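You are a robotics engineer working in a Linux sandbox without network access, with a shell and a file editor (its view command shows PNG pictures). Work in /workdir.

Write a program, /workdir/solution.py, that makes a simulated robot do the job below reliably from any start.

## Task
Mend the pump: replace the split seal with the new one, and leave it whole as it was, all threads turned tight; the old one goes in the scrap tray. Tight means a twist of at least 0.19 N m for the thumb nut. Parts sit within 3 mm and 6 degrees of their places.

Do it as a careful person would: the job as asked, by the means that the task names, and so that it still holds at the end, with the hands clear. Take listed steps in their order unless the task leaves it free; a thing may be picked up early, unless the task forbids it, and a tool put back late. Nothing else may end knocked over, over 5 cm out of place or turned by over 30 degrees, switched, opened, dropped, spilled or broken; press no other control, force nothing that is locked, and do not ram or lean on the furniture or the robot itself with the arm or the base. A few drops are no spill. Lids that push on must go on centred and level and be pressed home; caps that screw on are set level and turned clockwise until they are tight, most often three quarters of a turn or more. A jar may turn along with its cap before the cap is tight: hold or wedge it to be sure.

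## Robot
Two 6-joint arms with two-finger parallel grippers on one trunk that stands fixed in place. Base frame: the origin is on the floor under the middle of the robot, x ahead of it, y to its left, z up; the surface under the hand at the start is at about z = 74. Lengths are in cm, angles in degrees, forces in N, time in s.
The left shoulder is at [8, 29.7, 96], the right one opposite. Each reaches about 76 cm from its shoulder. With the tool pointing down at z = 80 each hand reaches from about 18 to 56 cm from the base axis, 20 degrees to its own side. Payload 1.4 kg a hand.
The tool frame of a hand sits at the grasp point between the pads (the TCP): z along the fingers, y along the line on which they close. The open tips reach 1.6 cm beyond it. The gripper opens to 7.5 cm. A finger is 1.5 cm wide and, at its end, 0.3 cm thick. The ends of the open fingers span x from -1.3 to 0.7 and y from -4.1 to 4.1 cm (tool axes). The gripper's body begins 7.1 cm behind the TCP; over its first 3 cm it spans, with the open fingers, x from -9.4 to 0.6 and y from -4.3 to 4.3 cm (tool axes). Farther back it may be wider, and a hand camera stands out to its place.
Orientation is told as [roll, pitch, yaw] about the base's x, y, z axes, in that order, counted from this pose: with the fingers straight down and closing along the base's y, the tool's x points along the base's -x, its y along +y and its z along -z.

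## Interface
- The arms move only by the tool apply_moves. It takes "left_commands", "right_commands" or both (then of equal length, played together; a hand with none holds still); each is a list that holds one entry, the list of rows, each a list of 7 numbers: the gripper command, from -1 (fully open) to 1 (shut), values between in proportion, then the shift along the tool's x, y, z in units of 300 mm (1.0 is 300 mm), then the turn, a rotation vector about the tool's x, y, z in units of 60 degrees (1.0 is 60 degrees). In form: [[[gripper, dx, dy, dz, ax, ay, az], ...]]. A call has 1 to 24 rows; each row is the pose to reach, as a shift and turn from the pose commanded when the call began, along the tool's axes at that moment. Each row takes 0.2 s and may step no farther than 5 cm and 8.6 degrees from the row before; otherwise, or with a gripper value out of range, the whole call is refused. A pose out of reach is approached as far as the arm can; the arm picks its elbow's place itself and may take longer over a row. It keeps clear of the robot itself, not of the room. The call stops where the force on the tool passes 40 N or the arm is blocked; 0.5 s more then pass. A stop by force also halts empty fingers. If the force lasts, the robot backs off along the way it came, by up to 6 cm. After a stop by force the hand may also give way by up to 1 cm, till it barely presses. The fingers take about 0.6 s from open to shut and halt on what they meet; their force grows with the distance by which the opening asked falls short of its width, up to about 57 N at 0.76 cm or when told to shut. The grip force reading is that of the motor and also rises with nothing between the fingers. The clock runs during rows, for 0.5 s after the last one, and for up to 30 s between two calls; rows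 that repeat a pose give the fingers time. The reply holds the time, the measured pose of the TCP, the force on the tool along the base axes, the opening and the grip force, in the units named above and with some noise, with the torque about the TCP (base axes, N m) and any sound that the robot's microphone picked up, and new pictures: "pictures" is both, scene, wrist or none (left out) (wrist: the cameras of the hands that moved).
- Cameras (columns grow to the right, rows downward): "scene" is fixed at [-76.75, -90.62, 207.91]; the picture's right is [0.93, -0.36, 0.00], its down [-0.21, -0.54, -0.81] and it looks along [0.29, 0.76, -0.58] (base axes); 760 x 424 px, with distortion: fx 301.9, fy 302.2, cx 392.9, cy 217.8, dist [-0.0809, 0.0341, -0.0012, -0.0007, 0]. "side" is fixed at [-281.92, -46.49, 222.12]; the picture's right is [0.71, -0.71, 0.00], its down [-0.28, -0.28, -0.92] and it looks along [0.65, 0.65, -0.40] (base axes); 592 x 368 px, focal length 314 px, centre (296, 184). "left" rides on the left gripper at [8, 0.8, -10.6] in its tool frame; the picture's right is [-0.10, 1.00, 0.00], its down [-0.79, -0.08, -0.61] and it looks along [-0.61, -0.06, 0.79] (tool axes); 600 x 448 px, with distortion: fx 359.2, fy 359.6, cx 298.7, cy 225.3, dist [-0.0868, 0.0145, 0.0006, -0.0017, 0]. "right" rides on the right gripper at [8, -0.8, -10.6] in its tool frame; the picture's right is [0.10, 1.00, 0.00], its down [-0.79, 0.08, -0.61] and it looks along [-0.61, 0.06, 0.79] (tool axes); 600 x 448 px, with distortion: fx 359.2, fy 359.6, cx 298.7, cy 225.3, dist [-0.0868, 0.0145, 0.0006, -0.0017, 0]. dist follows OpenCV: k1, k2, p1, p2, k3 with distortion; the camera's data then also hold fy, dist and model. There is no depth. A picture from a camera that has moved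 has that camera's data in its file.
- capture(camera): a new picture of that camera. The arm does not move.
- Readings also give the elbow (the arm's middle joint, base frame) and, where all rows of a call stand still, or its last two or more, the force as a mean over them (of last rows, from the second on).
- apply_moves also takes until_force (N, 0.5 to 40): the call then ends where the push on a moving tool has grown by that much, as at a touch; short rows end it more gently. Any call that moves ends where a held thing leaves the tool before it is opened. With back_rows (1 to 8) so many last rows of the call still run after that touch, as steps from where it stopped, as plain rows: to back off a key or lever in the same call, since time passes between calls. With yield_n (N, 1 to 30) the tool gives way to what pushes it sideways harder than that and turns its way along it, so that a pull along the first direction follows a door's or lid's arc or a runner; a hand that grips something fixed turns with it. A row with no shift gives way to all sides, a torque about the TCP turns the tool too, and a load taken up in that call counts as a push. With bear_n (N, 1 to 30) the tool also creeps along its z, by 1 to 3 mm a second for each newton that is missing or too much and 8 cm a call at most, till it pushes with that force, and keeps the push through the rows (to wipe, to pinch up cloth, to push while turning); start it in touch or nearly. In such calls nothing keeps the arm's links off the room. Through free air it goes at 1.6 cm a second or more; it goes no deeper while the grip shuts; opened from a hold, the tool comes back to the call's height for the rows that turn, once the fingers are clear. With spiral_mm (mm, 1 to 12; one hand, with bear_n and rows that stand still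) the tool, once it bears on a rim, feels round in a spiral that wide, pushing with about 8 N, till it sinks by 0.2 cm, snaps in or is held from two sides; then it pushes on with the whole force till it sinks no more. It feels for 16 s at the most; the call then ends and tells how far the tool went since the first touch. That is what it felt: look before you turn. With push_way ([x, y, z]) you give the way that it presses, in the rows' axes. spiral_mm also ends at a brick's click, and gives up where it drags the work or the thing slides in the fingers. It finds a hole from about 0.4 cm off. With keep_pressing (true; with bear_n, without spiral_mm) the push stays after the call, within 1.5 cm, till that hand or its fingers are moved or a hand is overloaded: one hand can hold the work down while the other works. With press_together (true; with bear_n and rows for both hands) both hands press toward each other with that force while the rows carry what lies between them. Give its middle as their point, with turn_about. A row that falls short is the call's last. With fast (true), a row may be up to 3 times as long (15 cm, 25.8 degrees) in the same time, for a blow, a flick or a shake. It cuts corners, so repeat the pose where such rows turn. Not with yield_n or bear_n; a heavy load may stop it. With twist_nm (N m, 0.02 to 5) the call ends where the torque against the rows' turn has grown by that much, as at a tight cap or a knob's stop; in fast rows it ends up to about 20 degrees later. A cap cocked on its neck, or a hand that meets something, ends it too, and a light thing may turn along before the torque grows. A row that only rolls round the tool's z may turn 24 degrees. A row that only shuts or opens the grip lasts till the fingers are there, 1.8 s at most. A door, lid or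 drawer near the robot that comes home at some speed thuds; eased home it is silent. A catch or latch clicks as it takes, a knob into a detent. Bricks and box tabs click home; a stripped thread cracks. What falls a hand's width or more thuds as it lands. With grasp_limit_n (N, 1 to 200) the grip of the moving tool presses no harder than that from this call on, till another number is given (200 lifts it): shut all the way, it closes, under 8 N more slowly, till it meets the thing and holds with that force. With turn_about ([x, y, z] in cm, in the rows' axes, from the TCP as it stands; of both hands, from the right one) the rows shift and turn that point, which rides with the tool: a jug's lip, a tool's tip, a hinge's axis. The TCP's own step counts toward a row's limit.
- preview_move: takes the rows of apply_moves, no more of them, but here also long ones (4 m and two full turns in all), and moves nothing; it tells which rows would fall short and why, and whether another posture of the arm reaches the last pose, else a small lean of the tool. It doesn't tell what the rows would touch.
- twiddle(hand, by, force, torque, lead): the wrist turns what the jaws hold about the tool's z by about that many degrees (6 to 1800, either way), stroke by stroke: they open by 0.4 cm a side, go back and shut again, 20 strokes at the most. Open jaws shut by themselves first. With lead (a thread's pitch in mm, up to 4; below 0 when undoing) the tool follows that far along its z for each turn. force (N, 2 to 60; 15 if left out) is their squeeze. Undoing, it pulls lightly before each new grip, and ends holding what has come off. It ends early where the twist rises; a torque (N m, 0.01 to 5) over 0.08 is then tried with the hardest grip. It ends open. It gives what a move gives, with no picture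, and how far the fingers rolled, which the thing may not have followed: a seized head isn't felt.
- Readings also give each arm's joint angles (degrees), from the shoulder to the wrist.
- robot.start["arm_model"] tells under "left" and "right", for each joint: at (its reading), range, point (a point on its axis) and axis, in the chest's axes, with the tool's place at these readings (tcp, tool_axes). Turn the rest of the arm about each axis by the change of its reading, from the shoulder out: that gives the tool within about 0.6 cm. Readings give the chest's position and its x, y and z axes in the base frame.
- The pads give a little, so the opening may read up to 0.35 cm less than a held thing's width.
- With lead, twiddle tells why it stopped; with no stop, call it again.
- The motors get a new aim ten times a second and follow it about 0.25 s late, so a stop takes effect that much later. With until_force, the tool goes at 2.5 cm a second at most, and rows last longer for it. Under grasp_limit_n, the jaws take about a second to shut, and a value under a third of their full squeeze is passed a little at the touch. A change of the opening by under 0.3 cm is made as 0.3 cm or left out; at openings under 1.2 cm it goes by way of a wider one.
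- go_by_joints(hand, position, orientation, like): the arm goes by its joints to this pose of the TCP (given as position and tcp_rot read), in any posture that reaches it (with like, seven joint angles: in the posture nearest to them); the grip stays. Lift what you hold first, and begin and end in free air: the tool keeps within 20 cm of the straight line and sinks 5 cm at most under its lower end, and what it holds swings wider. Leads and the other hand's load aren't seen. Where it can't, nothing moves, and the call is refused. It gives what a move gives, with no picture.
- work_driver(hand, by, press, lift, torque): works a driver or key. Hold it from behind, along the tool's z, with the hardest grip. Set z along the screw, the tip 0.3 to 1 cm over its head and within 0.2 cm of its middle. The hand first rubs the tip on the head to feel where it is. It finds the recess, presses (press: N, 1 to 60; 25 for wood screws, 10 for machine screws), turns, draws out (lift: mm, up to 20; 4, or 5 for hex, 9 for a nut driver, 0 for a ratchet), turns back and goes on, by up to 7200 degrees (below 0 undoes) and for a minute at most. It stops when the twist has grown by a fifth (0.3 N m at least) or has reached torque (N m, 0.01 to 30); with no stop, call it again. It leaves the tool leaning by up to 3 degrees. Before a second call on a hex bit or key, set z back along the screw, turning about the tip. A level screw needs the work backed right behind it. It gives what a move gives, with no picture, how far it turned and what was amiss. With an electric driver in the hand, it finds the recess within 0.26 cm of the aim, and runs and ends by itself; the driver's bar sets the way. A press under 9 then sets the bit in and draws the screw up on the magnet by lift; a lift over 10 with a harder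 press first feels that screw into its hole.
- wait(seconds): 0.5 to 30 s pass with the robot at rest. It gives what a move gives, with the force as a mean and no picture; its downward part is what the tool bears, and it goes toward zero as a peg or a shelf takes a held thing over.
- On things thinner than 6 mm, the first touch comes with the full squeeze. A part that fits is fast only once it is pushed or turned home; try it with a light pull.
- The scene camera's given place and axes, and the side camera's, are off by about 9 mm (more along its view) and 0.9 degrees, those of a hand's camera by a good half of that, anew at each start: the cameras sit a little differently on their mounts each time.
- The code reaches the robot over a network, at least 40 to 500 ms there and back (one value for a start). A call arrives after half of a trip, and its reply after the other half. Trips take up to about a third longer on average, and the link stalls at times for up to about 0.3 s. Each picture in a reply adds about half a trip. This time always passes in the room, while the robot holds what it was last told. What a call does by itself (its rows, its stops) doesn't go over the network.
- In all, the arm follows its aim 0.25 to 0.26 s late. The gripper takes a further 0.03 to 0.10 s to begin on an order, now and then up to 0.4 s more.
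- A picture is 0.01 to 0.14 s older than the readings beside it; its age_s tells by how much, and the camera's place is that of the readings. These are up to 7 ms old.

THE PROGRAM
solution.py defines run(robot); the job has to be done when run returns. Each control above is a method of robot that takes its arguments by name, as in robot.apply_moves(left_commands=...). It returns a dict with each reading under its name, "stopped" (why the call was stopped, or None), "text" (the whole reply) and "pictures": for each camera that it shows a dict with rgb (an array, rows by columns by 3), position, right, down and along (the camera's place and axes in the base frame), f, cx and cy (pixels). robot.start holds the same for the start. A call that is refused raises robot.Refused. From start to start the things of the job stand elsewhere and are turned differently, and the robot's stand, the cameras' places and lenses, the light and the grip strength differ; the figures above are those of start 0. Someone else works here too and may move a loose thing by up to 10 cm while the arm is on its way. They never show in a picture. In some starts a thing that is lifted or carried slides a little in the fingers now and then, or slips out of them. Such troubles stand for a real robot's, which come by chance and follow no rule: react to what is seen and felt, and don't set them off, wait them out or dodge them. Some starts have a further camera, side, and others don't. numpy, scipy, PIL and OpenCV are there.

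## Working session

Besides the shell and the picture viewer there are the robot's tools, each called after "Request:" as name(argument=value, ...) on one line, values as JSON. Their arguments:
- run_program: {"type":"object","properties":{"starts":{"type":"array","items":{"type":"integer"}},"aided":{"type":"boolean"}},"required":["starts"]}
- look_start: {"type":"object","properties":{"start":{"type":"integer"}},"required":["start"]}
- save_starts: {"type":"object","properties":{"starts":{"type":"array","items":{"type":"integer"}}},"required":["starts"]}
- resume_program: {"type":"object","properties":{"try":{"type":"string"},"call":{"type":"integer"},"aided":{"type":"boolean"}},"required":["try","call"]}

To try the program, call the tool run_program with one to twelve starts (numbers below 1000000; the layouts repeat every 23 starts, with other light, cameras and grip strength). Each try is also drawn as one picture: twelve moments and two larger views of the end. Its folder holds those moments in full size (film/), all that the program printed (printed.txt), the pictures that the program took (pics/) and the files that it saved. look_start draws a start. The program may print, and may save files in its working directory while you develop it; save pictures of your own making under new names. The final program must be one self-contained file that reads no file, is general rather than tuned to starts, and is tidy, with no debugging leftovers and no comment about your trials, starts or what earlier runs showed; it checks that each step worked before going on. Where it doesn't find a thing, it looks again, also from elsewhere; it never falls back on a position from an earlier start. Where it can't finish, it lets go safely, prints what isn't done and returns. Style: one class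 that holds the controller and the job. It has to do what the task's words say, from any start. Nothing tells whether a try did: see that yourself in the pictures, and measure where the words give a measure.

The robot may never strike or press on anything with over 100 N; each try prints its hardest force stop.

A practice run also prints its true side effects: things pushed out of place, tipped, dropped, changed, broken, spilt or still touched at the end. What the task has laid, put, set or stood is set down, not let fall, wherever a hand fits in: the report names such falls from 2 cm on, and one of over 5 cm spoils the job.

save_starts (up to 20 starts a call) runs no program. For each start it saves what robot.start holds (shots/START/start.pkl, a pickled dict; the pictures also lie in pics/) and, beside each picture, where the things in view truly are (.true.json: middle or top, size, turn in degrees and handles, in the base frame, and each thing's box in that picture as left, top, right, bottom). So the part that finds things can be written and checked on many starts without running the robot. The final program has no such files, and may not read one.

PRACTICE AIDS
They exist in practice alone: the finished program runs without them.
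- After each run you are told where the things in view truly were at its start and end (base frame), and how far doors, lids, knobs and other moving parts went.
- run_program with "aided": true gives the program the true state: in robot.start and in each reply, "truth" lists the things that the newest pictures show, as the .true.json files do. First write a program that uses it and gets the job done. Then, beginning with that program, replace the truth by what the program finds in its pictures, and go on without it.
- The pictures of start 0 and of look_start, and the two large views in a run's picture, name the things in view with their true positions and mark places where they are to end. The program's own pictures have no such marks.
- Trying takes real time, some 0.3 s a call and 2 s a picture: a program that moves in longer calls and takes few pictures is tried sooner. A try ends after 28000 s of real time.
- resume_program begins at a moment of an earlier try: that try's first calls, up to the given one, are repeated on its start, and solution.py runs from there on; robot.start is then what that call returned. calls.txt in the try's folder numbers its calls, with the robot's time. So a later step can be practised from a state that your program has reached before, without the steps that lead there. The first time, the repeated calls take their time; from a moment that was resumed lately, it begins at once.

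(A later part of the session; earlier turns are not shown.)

View /workdir/pics/ov0.png

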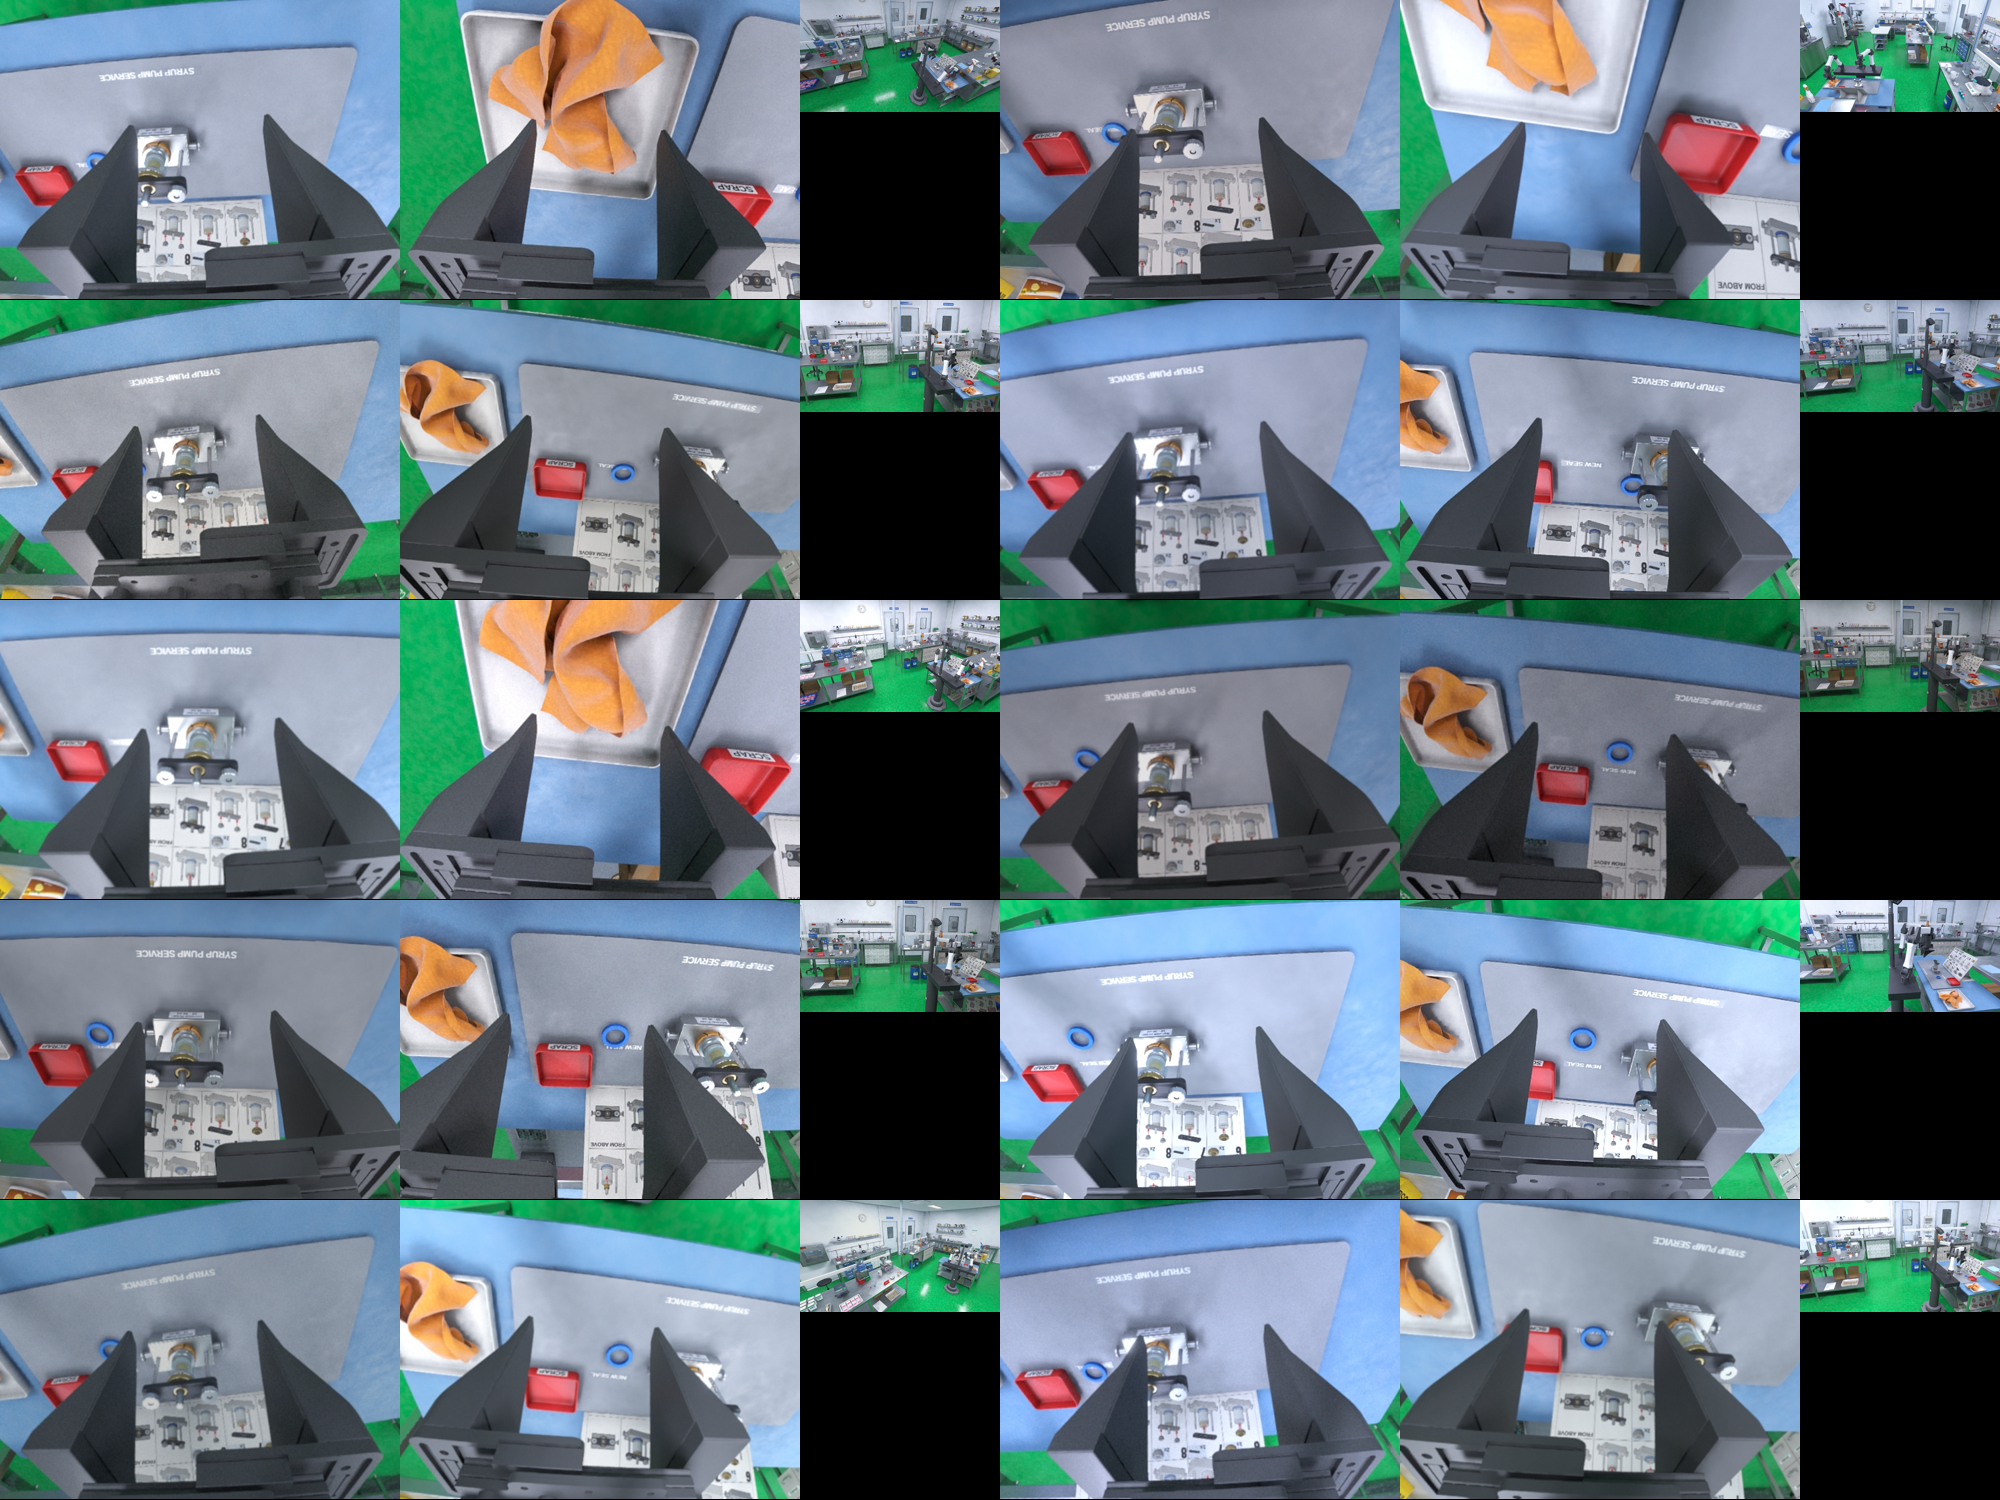

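```bash
mkdir -p /workdir/dev; cd /workdir; cat > dev/base.py <<'EOF'
import numpy as np, cv2, pickle, math
from scipy.spatial.transform import Rotation as Rot
np.set_printoptions(precision=2, suppress=True, linewidth=160)
DOWN = np.diag([-1.0, 1.0, -1.0])

def rpy(r):
    return Rot.from_euler('xyz', r, degrees=True).as_matrix() @ DOWN

class Dev:
    def __init__(self, robot):
        self.robot = robot
        self.last = robot.start
        self.grip = {h: 1 - 2 * self.last[h + '_gripper_width'] / 7.5 for h in ('left', 'right')}
        self.n = 0
    def pose(self, h):
        return np.array(self.last[h + '_position'], float), rpy(self.last[h + '_tcp_rot'])
    def show(self, h, tag=''):
        L = self.last
        print(tag, h, 't', L['time_s'], L[h + '_position'], L[h + '_tcp_rot'], 'F', L[h + '_contact_force'], 'T', L[h + '_wrist_torque'], 'w', L[h + '_gripper_width'], L[h + '_gripper_force'], 'j', L[h + '_joint angles'], L['stopped'])
    def rel(self, h, d, rv=(0, 0, 0), step=3.0, astep=7.0, hold=0, **kw):
        p, R = self.pose(h)
        d = R.T @ np.asarray(d, float); rv = R.T @ np.asarray(rv, float)
        n = int(max(1, math.ceil(np.linalg.norm(d) / step), math.ceil(np.linalg.norm(rv) / astep)))
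        g = float(np.clip(self.grip[h], -1, 1))
        if n > 24 - hold:
            n = 24 - hold
        rows = [[g] + list(d * k / n / 30) + list(rv * k / n / 60) for k in range(1, n + 1)]
        rows += [rows[-1]] * hold
        kw.setdefault('pictures', 'none')
        self.last = self.robot.apply_moves(**{h + '_commands': [rows]}, **kw)
        return self.last
    def goto(self, h, P, Rt, it=1, **kw):
        for _ in range(it):
            p, R = self.pose(h)
            self.rel(h, np.asarray(P) - p, Rot.from_matrix(Rt @ R.T).as_rotvec(degrees=True), **kw)
    def setgrip(self, h, w, **kw):
        self.grip[h] = 1 - 2 * w / 7.5
        return self.rel(h, (0, 0, 0), **kw)
    def snap(self, cam, tag):
        r = self.robot.capture(camera=cam)
        self.last = r
        self.n += 1
        pickle.dump(r, open(f'snap_{self.n:03d}_{tag}.pkl', 'wb'))
        return r['pictures'][cam]
EOF
cat > dev/e1.py <<'EOF'
def run(robot):
    d = Dev(robot)
    T = {t['name']: t for t in robot.start['truth']} if isinstance(robot.start['truth'], list) else robot.start['truth']
    print(robot.start['truth'])
    c = np.array([49, 16, 0.])
    h = 'left'
    d.show(h)
    for tag, P, r in [('a', (-10, 0, 100), (0, 0, 0)), ('b', (-4, 0, 95), (0, 0, 0)), ('c', (-8, 0, 88), (0, -20, 0)), ('d', (-7, 0, 82), (0, -45, 0)),
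                      ('e', (-8, 0, 95), (0, -20, 0)), ('f', (3, 0, 100), (0, -50, 0)), ('g', (5, -10, 98), (0, -50, 0)), ('h', (5, 8, 98), (0, -50, 0)), ('i', (0, 0, 100), (0, 0, 0)),
                      ('j', (4, 0, 96), (0, 25, 0))]:
        d.goto(h, c + P, rpy(r))
        d.show(h, tag)
        d.snap(h, tag)
    print(d.last['text'])
    print({k: v for k, v in d.last.items() if k not in ('pictures', 'text')})
EOF
cat dev/base.py dev/e1.py > solution.py
```

```text
(no output)
```

Request:
run_program(starts=[0], aided=true)

```text
start 0: the program crashed; ended at 2 s after 2 calls; force stops 0; side effects: none; picture: runs/002_start0/film.png
truly, at the start (base frame, cm): new seal middle [52.9, 2.8, 75.3], turned 132.0 degrees; pump cylinder middle [49.0, 16.0, 82.2], turned -90.0 degrees; pump piston middle [49.0, 16.0, 85.0], turned -90.0 degrees; stroke spacer middle [49.0, 16.0, 82.2], turned -90.0 degrees; guide bush middle [49.0, 16.0, 86.0], turned -90.0 degrees; pump yoke middle [49.0, 16.0, 86.9], turned -90.0 degrees; thumb nut middle [49.0, 20.5, 88.2], turned -90.0 degrees; split seal middle [49.0, 16.0, 78.5], turned -90.0 degrees; scrap tray top [58.0, -10.5, 75.2], turned -90.0 degrees; orange cloth middle [44.4, -32.3, 76.5], its own corners [[53.0, -29.8, 74.5], [51.2, -36.8, 74.5], [47.8, -36.5, 75.0], [38.3, -24.0, 74.5]], 26% lying open; cloth tray middle [46.0, -32.5, 75.2], turned -90.0 degrees; scrap tray middle [58.0, -10.5, 76.2], turned -90.0 degrees; valve block middle [49.0, 16.0, 81.8], turned -90.0 degrees; service board middle [49.0, 16.0, 74.4], turned -90.0 degrees
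truly, at the end (base frame, cm): new seal middle [52.9, 2.8, 75.3], turned 132.0 degrees; pump cylinder middle [49.0, 16.0, 82.2], turned -90.0 degrees; pump piston middle [49.0, 16.0, 85.0], turned -90.0 degrees; stroke spacer middle [49.0, 16.0, 82.2], turned -90.0 degrees; guide bush middle [49.0, 16.0, 86.0], turned -90.0 degrees; pump yoke middle [49.0, 16.0, 86.9], turned -90.0 degrees; thumb nut middle [49.0, 20.5, 88.2], turned -90.0 degrees; thumb nut middle [49.0, 11.5, 88.2], turned -90.0 degrees; split seal middle [49.0, 16.0, 78.5], turned -90.0 degrees; scrap tray top [58.0, -10.5, 75.2], turned -90.0 degrees; orange cloth middle [44.4, -32.3, 76.5], its own corners [[53.0, -29.8, 74.5], [51.2, -36.8, 74.5], [47.8, -36.5, 75.0], [38.3, -24.0, 74.5]], 26% lying open; cloth tray middle [46.0, -32.5, 75.2], turned -90.0 degrees; valve block middle [49.0, 16.0, 81.8], turned -90.0 degrees; service board middle [49.0, 16.0, 74.4], turned -90.0 degrees; scrap tray middle [58.0, -10.5, 76.2], turned -90.0 degrees; pump leaflet middle [76.4, 16.3, 87.3], turned -90.0 degrees
acer', 'centre': [49.0, 16.0, 82.2], 'size': [2.2, 2.2, 1.6], 'yaw': -90.0, 'tilt': 0, 'foot_top_z': [81.4, 83.0]}, {'name': 'guide bush', 'centre': [49.0, 16.0, 86.0], 'size': [4.6, 4.6, 2.4], 'yaw': -90.0, 'tilt': 0, 'foot_top_z': [84.8, 87.2]}, {'name': 'pump yoke', 'centre': [49.0, 16.0, 86.9], 'size': [11.8, 3.4, 1.0], 'yaw': -90.0, 'tilt': 0, 'foot_top_z': [86.4, 87.4]}, {'name': 'thumb nut', 'centre': [49.0, 20.5, 88.2], 'size': [2.7, 2.7, 1.6], 'yaw': -90.0, 'tilt': 0, 'foot_top_z': [87.4, 89.0]}, {'name': 'split seal', 'centre': [49.0, 16.0, 78.5], 'size': [5.2, 5.2, 1.0], 'yaw': -90.0, 'tilt': 0, 'foot_top_z': [78.0, 79.0]}, {'name': 'scrap tray', 'top': [58.0, -10.5, 75.2], 'size':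 [9.6, 8.6], 'yaw': -90.0}, {'name': 'orange cloth', 'centre': [44.4, -32.3, 76.5], 'corners': [[44.2, -42.6, 74.9], [53.1, -28.5, 74.7], [38.3, -24.0, 74.5], [33.2, -31.7, 76.9]], 'top_z': 80.4, 'own_corners': [[53.0, -29.8, 74.5], [51.2, -36.8, 74.5], [47.8, -36.5, 75.0], [38.3, -24.0, 74.5]], 'lies_open': 0.26}, {'name': 'cloth tray', 'centre': [46.0, -32.5, 75.2], 'size': [22.0, 21.0, 2.5], 'yaw': -90.0, 'tilt': 0, 'foot_top_z': [74.0, 76.5]}, {'name': 'scrap tray', 'centre': [58.0, -10.5, 76.2], 'size': [11.0, 10.0, 2.8], 'yaw': -90.0, 'tilt': 0, 'foot_top_z': [74.8, 77.6]}, {'name': 'valve block', 'centre': [49.0, 16.0, 81.8], 'size': [15.6, 7.2, 14.0], 'yaw': -90.0, 'tilt': 0, 'foot_top_z': [74.8, 88.8]}, {'name': 'service board', 'centre': [49.0, 16.0, 74.4], 'size': [68.0, 32.0, 0.8], 'yaw': -90.0, 'tilt': 0, 'foot_top_z': [74.0, 74.8]}]
 left t 0.0 [30.67, 25.13, 102.4] [-0.3, -0.8, 0.0] F [0.9, 0.6, -0.2] T [0.01, 0.0, -0.02] w 7.5 0.1 j [9.5, 4.9, 0.0, 89.3, 84.9, 89.9, 9.4] None
a left t 1.6 [38.99, 16.14, 100.11] [-0.7, -1.0, -0.3] F [-4.7, 2.0, -2.8] T [-0.01, -0.09, -0.02] w 7.5 0.1 j [20.3, 28.7, 0.0, 63.5, 86.7, 89.7, 20.0] None
Traceback (most recent call last):
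  File "solution.py", line 55, in run
    d.goto(h, c + P, rpy(r))
    ~~~~~~^^^^^^^^^^^^^^^^^^
  File "solution.py", line 34, in goto
    p, R = self.pose(h)
           ~~~~~~~~~^^^
  File "solution.py", line 16, in pose
    return np.array(self.last[h + '_position'], float), rpy(self.last[h + '_tcp_rot'])
                    ~~~~~~~~~^^^^^^^^^^^^^^^^^
KeyError: 'left_position'
```

```bash
cd /workdir; ls -R runs | head -40; cat runs/002_start0/calls.txt; python3 -c "
import pickle,glob
r=pickle.load(open(glob.glob('runs/002_start0/**/snap*',recursive=True)[0],'rb'))
print({k:(v if k not in ('pictures','truth') else 0) for k,v in r.items()})
print({k:v for k,v in r['pictures']['left'].items() if k!='rgb'})
"
```

```text
runs:
002_start0

runs/002_start0:
calls.txt
film
film.png
pics
printed.txt
snap_001_a.pkl
solution.py

runs/002_start0/film:
00_0s.png
01_0s.png
02_0s.png
03_0s.png
04_0s.png
05_0s.png
06_2s.png
07_2s.png
08_2s.png
09_2s.png
10_2s.png
11_2s.png

runs/002_start0/pics:
000_left.json
000_left.png
000_right.json
000_right.png
000_scene.json
000_scene.png
000_side.json
000_side.png
002_left.json
002_left.png
1 1.6 s apply_moves
2 1.7 s capture
{'stopped': None, 'text': 'taken', 'taken': '', 'truth': 0, 'pictures': 0}
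{'position': array([ 30.75,  17.1 , 110.61]), 'right': array([ 0.1029,  0.9946, -0.0095]), 'down': array([ 0.7758, -0.0743,  0.6266]), 'along': array([ 0.6225, -0.0718, -0.7793]), 'f': 359.2, 'cx': 298.7, 'cy': 225.3, 'fy': 359.6, 'dist': array([-0.0868,  0.0145,  0.0006, -0.0017,  0.    ]), 'model': 'radial', 'age_s': 0.03}
```

```bash
cd /workdir; python3 - <<'EOF'
s=open('dev/base.py').read()
s=s.replace("""        self.last = r
        self.n += 1
        pickle.dump(r, open""","""        r = {**self.last, **r}
        self.n += 1
        pickle.dump(r, open""")
open('dev/base.py','w').write(s)
s=open('dev/e1.py').read()
s=s.replace("    print(robot.start['truth'])\n","")
open('dev/e1.py','w').write(s)
EOF
cat dev/base.py dev/e1.py > solution.py
```

```text
(no output)
```

Request:
run_program(starts=[0], aided=true)

```text
start 0: the program ran to its end; ended at 15 s after 20 calls; force stops 0; side effects: none; picture: runs/003_start0/film.png
truly, at the start (base frame, cm): new seal middle [52.9, 2.8, 75.3], turned 132.0 degrees; pump cylinder middle [49.0, 16.0, 82.2], turned -90.0 degrees; pump piston middle [49.0, 16.0, 85.0], turned -90.0 degrees; stroke spacer middle [49.0, 16.0, 82.2], turned -90.0 degrees; guide bush middle [49.0, 16.0, 86.0], turned -90.0 degrees; pump yoke middle [49.0, 16.0, 86.9], turned -90.0 degrees; thumb nut middle [49.0, 20.5, 88.2], turned -90.0 degrees; split seal middle [49.0, 16.0, 78.5], turned -90.0 degrees; scrap tray top [58.0, -10.5, 75.2], turned -90.0 degrees; orange cloth middle [44.4, -32.3, 76.5], its own corners [[53.0, -29.8, 74.5], [51.2, -36.8, 74.5], [47.8, -36.5, 75.0], [38.3, -24.0, 74.5]], 26% lying open; cloth tray middle [46.0, -32.5, 75.2], turned -90.0 degrees; scrap tray middle [58.0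, -10.5, 76.2], turned -90.0 degrees; valve block middle [49.0, 16.0, 81.8], turned -90.0 degrees; service board middle [49.0, 16.0, 74.4], turned -90.0 degrees
truly, at the end (base frame, cm): new seal middle [52.9, 2.8, 75.3], turned 132.0 degrees; pump cylinder middle [49.0, 16.0, 82.2], turned -90.0 degrees; pump piston middle [49.0, 16.0, 85.0], turned -90.0 degrees; guide bush middle [49.0, 16.0, 86.0], turned -90.0 degrees; pump yoke middle [49.0, 16.0, 86.9], turned -90.0 degrees; thumb nut middle [49.0, 20.5, 88.2], turned -90.0 degrees; thumb nut middle [49.0, 11.5, 88.2], turned -90.0 degrees; scrap tray top [58.0, -10.5, 75.2], turned -90.0 degrees; orange cloth middle [44.4, -32.3, 76.5], its own corners [[53.0, -29.8, 74.5], [51.2, -36.8, 74.5], [47.8, -36.5, 75.0], [38.3, -24.0, 74.5]], 26% lying open; cloth tray middle [46.0, -32.5, 75.2], turned -90.0 degrees; valve block middle [49.0, 16.0, 81.8], turned -90.0 degrees; service board middle [49.0, 16.0, 74.4], turned -90.0 degrees; scrap tray middle [58.0, -10.5, 76.2], turned -90.0 degrees; pump leaflet middle [76.4, 16.3, 87.3], turned -90.0 degrees
truly, parts that move: pink mailer front wall turns from 90 (shut) to 0 (open) degrees: 0 at the start, 0 to 0 on the way, 0 at the end
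0], 'right_wrist_torque': [-0.05, 0.02, -0.02], 'right_gripper_width': 7.5, 'right_gripper_force': 0.2, 'right_joint angles': [0.3, 26.6, 0.0, 93.2, 58.7, 90.7, -0.4], 'right_elbow': [19.8, -29.89, 119.59], "left joints allow a turn about the tool's z of": [130.0, -100.0], 'chest position': [-0.0, 0.0, 96.0], 'chest axes': [[1.0, 0.0, 0.0], [0.0, 1.0, 0.0], [0.0, 0.0, 1.0]], 'truth': [{'name': 'new seal', 'centre': [52.9, 2.8, 75.3], 'size': [5.2, 5.2, 1.0], 'yaw': 132.0, 'tilt': 0, 'foot_top_z': [74.8, 75.8]}, {'name': 'pump cylinder', 'centre': [49.0, 16.0, 82.2], 'size': [4.6, 4.6, 6.4], 'yaw': -90.0, 'tilt': 0, 'foot_top_z': [79.0, 85.4]}, {'name': 'pump piston', 'centre': [49.0, 16.0, 85.0], 'size': [3.5, 3.5, 10.4], 'yaw': -90.0, 'tilt': 0, 'foot_top_z': [79.8, 90.2]}, {'name': 'guide bush', 'centre': [49.0, 16.0, 86.0], 'size': [4.6, 4.6, 2.4], 'yaw': -90.0, 'tilt': 0, 'foot_top_z': [84.8, 87.2]}, {'name': 'pump yoke', 'centre': [49.0, 16.0, 86.9], 'size': [11.8, 3.4, 1.0], 'yaw': -90.0, 'tilt': 0, 'foot_top_z': [86.4, 87.4]}, {'name': 'thumb nut', 'centre': [49.0, 20.5, 88.2], 'size': [2.7, 2.7, 1.6], 'yaw': -90.0, 'tilt': 0, 'foot_top_z': [87.4, 89.0]}, {'name': 'thumb nut', 'centre': [49.0, 11.5, 88.2], 'size': [2.7, 2.7, 1.6], 'yaw': -90.0, 'tilt': 0, 'foot_top_z': [87.4, 89.0]}, {'name': 'split seal', 'centre': [49.0, 16.0, 78.5], 'size': [5.2, 5.2, 1.0], 'yaw': -90.0, 'tilt': 0, 'foot_top_z': [78.0, 79.0]}, {'name': 'scrap tray', 'top': [58.0, -10.5, 75.2], 'size': [9.6, 8.6], 'yaw': -90.0}, {'name': 'orange cloth', 'centre': [44.4, -32.3, 76.5], 'corners': [[44.2, -42.6, 74.9], [53.1, -28.5, 74.7], [38.3, -24.0, 74.5], [33.2, -31.7, 76.9]], 'top_z': 80.4, 'own_corners': [[53.0, -29.8, 74.5], [51.2, -36.8, 74.5], [47.8, -36.5, 75.0], [38.3, -24.0, 74.5]], 'lies_open':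 0.26}, {'name': 'cloth tray', 'centre': [46.0, -32.5, 75.2], 'size': [22.0, 21.0, 2.5], 'yaw': -90.0, 'tilt': 0, 'foot_top_z': [74.0, 76.5]}, {'name': 'valve block', 'centre': [49.0, 16.0, 81.8], 'size': [15.6, 7.2, 14.0], 'yaw': -90.0, 'tilt': 0, 'foot_top_z': [74.8, 88.8]}, {'name': 'service board', 'centre': [49.0, 16.0, 74.4], 'size': [68.0, 32.0, 0.8], 'yaw': -90.0, 'tilt': 0, 'foot_top_z': [74.0, 74.8]}, {'name': 'scrap tray', 'centre': [58.0, -10.5, 76.2], 'size': [11.0, 10.0, 2.8], 'yaw': -90.0, 'tilt': 0, 'foot_top_z': [74.8, 77.6]}, {'name': 'pump leaflet', 'centre': [76.4, 16.3, 87.3], 'size': [42.0, 19.3, 26.5], 'yaw': -90.0, 'tilt': 0, 'foot_top_z': [74.0, 100.5]}]}
```

```bash
cd /workdir; head -12 runs/003_start0/printed.txt | cut -c1-250; sed -n 13,40p runs/003_start0/printed.txt | cut -c1-200| grep -v "^{" ; cat > dev/sheet.py <<'EOF'
import sys,glob,pickle,numpy as np,cv2
# usage: sheet.py out cols scale files...
out,cols,sc=sys.argv[1],int(sys.argv[2]),float(sys.argv[3])
ims=[]
for f in sys.argv[4:]:
    if f.endswith('.pkl'):
        r=pickle.load(open(f,'rb')); im=list(r['pictures'].values())[0]['rgb'][:,:,::-1]
    else: im=cv2.imread(f)
    im=cv2.resize(im,None,fx=sc,fy=sc,interpolation=cv2.INTER_CUBIC if sc>1 else cv2.INTER_AREA)
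    im=np.ascontiguousarray(im)
    cv2.putText(im,f.split('/')[-1][:-4],(3,14),0,0.5,(0,255,255),1)
    ims.append(im)
h=max(i.shape[0] for i in ims);w=max(i.shape[1] for i in ims)
rows=(len(ims)+cols-1)//cols
S=np.zeros((rows*h,cols*w,3),np.uint8)
for i,im in enumerate(ims): S[i//cols*h:i//cols*h+im.shape[0],i%cols*w:i%cols*w+im.shape[1]]=im
cv2.imwrite(out,S)
EOF
python3 dev/sheet.py pics/s.png 3 1 runs/003_start0/snap*.pkl
```

```text
 left t 0.0 [30.67, 25.13, 102.4] [-0.3, -0.8, 0.0] F [0.9, 0.6, -0.2] T [0.01, 0.0, -0.02] w 7.5 0.1 j [9.5, 4.9, 0.0, 89.3, 84.9, 89.9, 9.4] None
a left t 1.6 [38.99, 16.17, 100.06] [-0.7, -1.2, -0.3] F [-5.0, 2.1, -2.9] T [-0.01, -0.09, -0.01] w 7.5 0.1 j [20.2, 28.5, 0.0, 63.9, 86.3, 89.7, 19.9] None
b left t 2.9 [45.14, 15.34, 94.96] [-0.1, -0.5, 0.2] F [-2.7, 0.9, -0.1] T [-0.06, -0.09, 0.03] w 7.5 0.0 j [18.6, 45.9, 0.0, 47.2, 86.4, 90.0, 18.8] None
c left t 4.1 [40.5, 16.58, 87.71] [0.9, -17.0, -0.4] F [4.6, -2.0, 0.8] T [0.01, 0.07, -0.05] w 7.5 0.1 j [22.0, 19.7, 0.0, 104.6, 40.1, 97.0, 20.8] None
d left t 5.8 [42.52, 15.82, 82.9] [-1.3, -46.6, 1.0] F [0.7, -0.1, 2.9] T [0.02, 0.08, 0.03] w 7.5 0.1 j [27.0, 14.7, 0.0, 136.7, -15.0, 108.7, 19.9] None
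e left t 7.6 [40.72, 16.0, 94.57] [1.3, -20.8, -0.9] F [-2.5, 2.2, -2.1] T [-0.02, -0.12, -0.03] w 7.5 0.1 j [23.6, 14.2, 0.0, 96.2, 50.8, 99.1, 21.4] None
f left t 9.3 [51.84, 16.03, 99.46] [-0.6, -47.9, 0.8] F [0.2, -0.3, 0.0] T [-0.04, 0.09, -0.03] w 7.5 0.1 j [20.9, 14.6, 0.0, 94.9, 24.6, 105.4, 15.0] None
g left t 10.7 [54.21, 6.06, 98.73] [-1.0, -51.3, 0.6] F [1.2, 0.3, 0.6] T [0.0, 0.06, -0.03] w 7.5 0.0 j [32.0, 27.6, 0.0, 80.2, 25.3, 114.0, 21.7] None
h left t 12.6 [54.02, 24.08, 97.09] [1.4, -48.7, -0.3] F [5.1, -1.2, 1.5] T [0.05, 0.09, 0.07] w 7.5 0.0 j [9.3, 14.8, 0.0, 100.9, 16.1, 98.2, 6.0] None
i left t 14.4 [50.43, 18.26, 99.8] [0.2, -14.6, -0.3] F [-8.5, 2.7, -4.8] T [0.02, -0.16, 0.02] w 7.5 0.2 j [14.9, 45.9, 0.0, 34.9, 85.0, 93.9, 14.1] None
j left t 15.3 [50.88, 18.05, 100.08] [-0.2, -15.8, -0.2] F [-6.1, 1.0, -3.1] T [-0.03, -0.23, 0.02] w 7.5 0.1 j [14.9, 46.6, 0.0, 33.2, 84.9, 93.7, 14.2] None
time_s: 15.3
left_position: [50.88, 18.05, 100.08]
left_tcp_rot: [-0.2, -15.8, -0.2]
left_contact_force: [-6.1, 1.0, -3.1]
left_wrist_torque: [-0.03, -0.23, 0.02]
left_gripper_width: 7.5
left_gripper_force: 0.1
left_joint angles: [14.9, 46.6, 0.0, 33.2, 84.9, 93.7, 14.2]
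left_elbow: [26.5, 24.51, 114.19]
left hand out of reach, approached as far as the arm can: row 1 (row 1: joint 4 at its end (1 is at the shoulder); short by 0.7 cm and 6.0 degrees)
right_position: [40.25, -30.05, 88.49]
right_tcp_rot: [-0.7, -1.4, 0.7]
right_contact_force: [0.3, 0.4, 0.0]
right_wrist_torque: [-0.05, 0.02, -0.02]
right_gripper_width: 7.5
right_gripper_force: 0.2
right_joint angles: [0.3, 26.6, 0.0, 93.2, 58.7, 90.7, -0.4]
right_elbow: [19.8, -29.89, 119.59]
left joints allow a turn about the tool's z of: [130.0, -100.0]
chest position: [-0.0, 0.0, 96.0]
chest axes: [[1.0, 0.0, 0.0], [0.0, 1.0, 0.0], [0.0, 0.0, 1.0]]
```

View /workdir/pics/s.png

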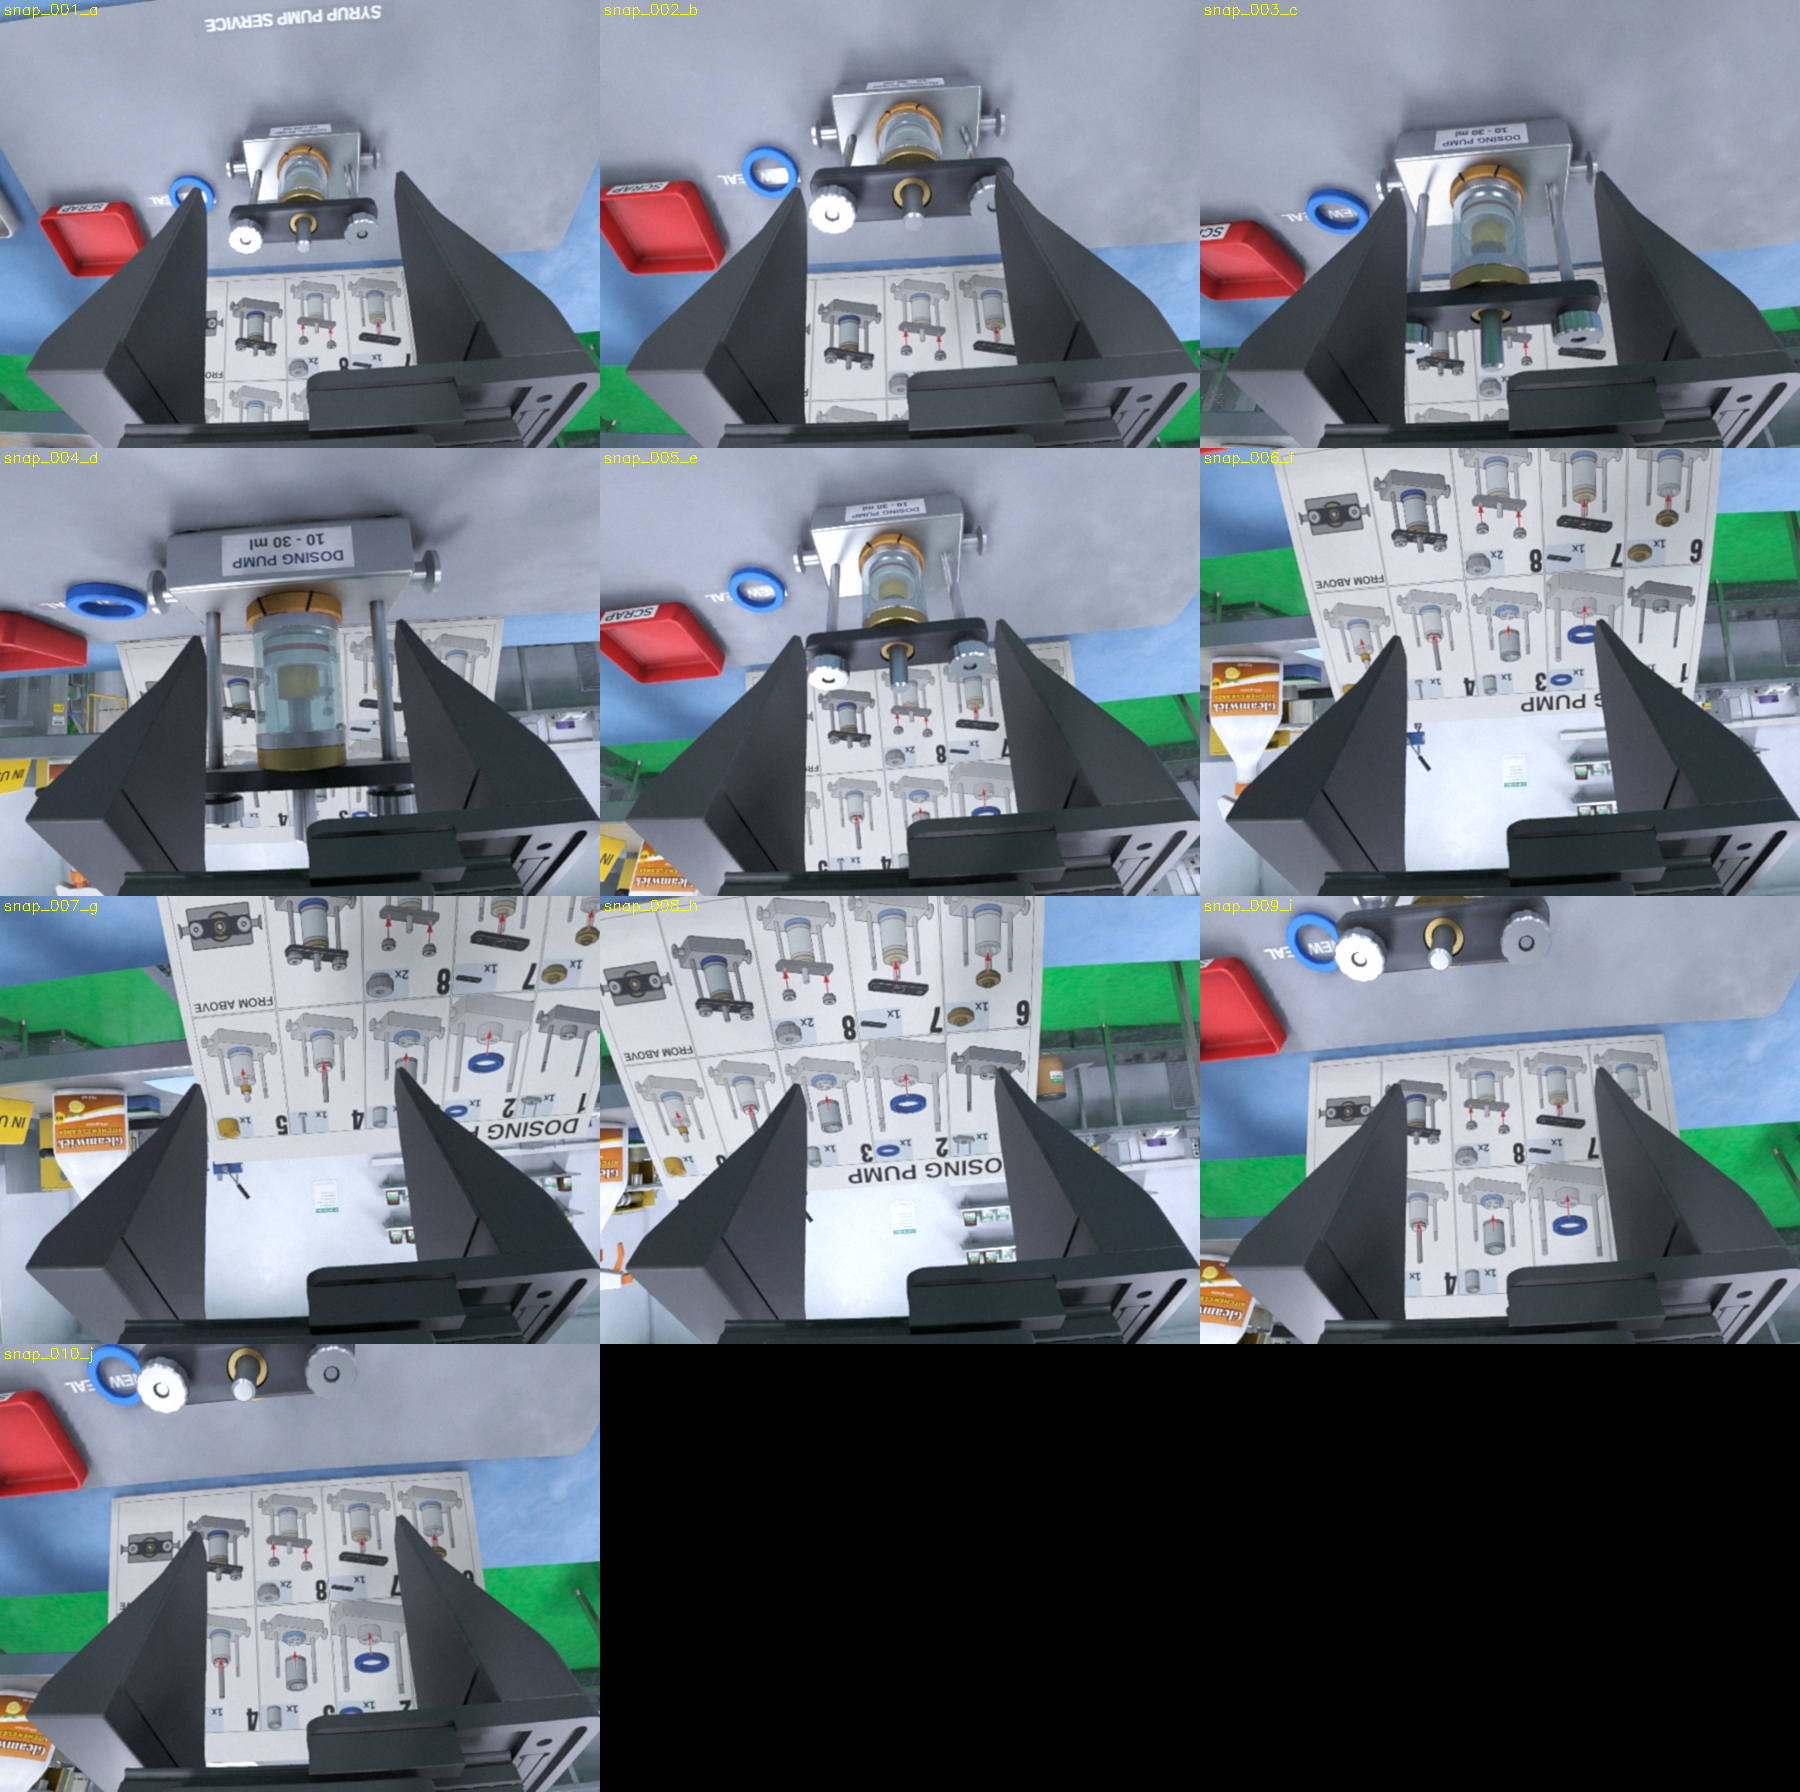

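```bash
cd /workdir; python3 - <<'EOF'
import pickle,cv2,numpy as np
def L(n): return pickle.load(open('runs/003_start0/snap_'+n+'.pkl','rb'))['pictures']['left']['rgb'][::-1,::-1,::-1]
a=cv2.resize(L('008_h')[140:448,140:600],None,fx=3.2,fy=3.2,interpolation=cv2.INTER_CUBIC)
cv2.imwrite('pics/a.png',a)
b=cv2.resize(L('004_d')[30:400,140:470],None,fx=3,fy=3,interpolation=cv2.INTER_CUBIC)
c=cv2.resize(L('003_c')[30:400,140:470],None,fx=3,fy=3,interpolation=cv2.INTER_CUBIC)
cv2.imwrite('pics/b.png',np.hstack([b,c]))
EOF
```

```text
(no output)
```

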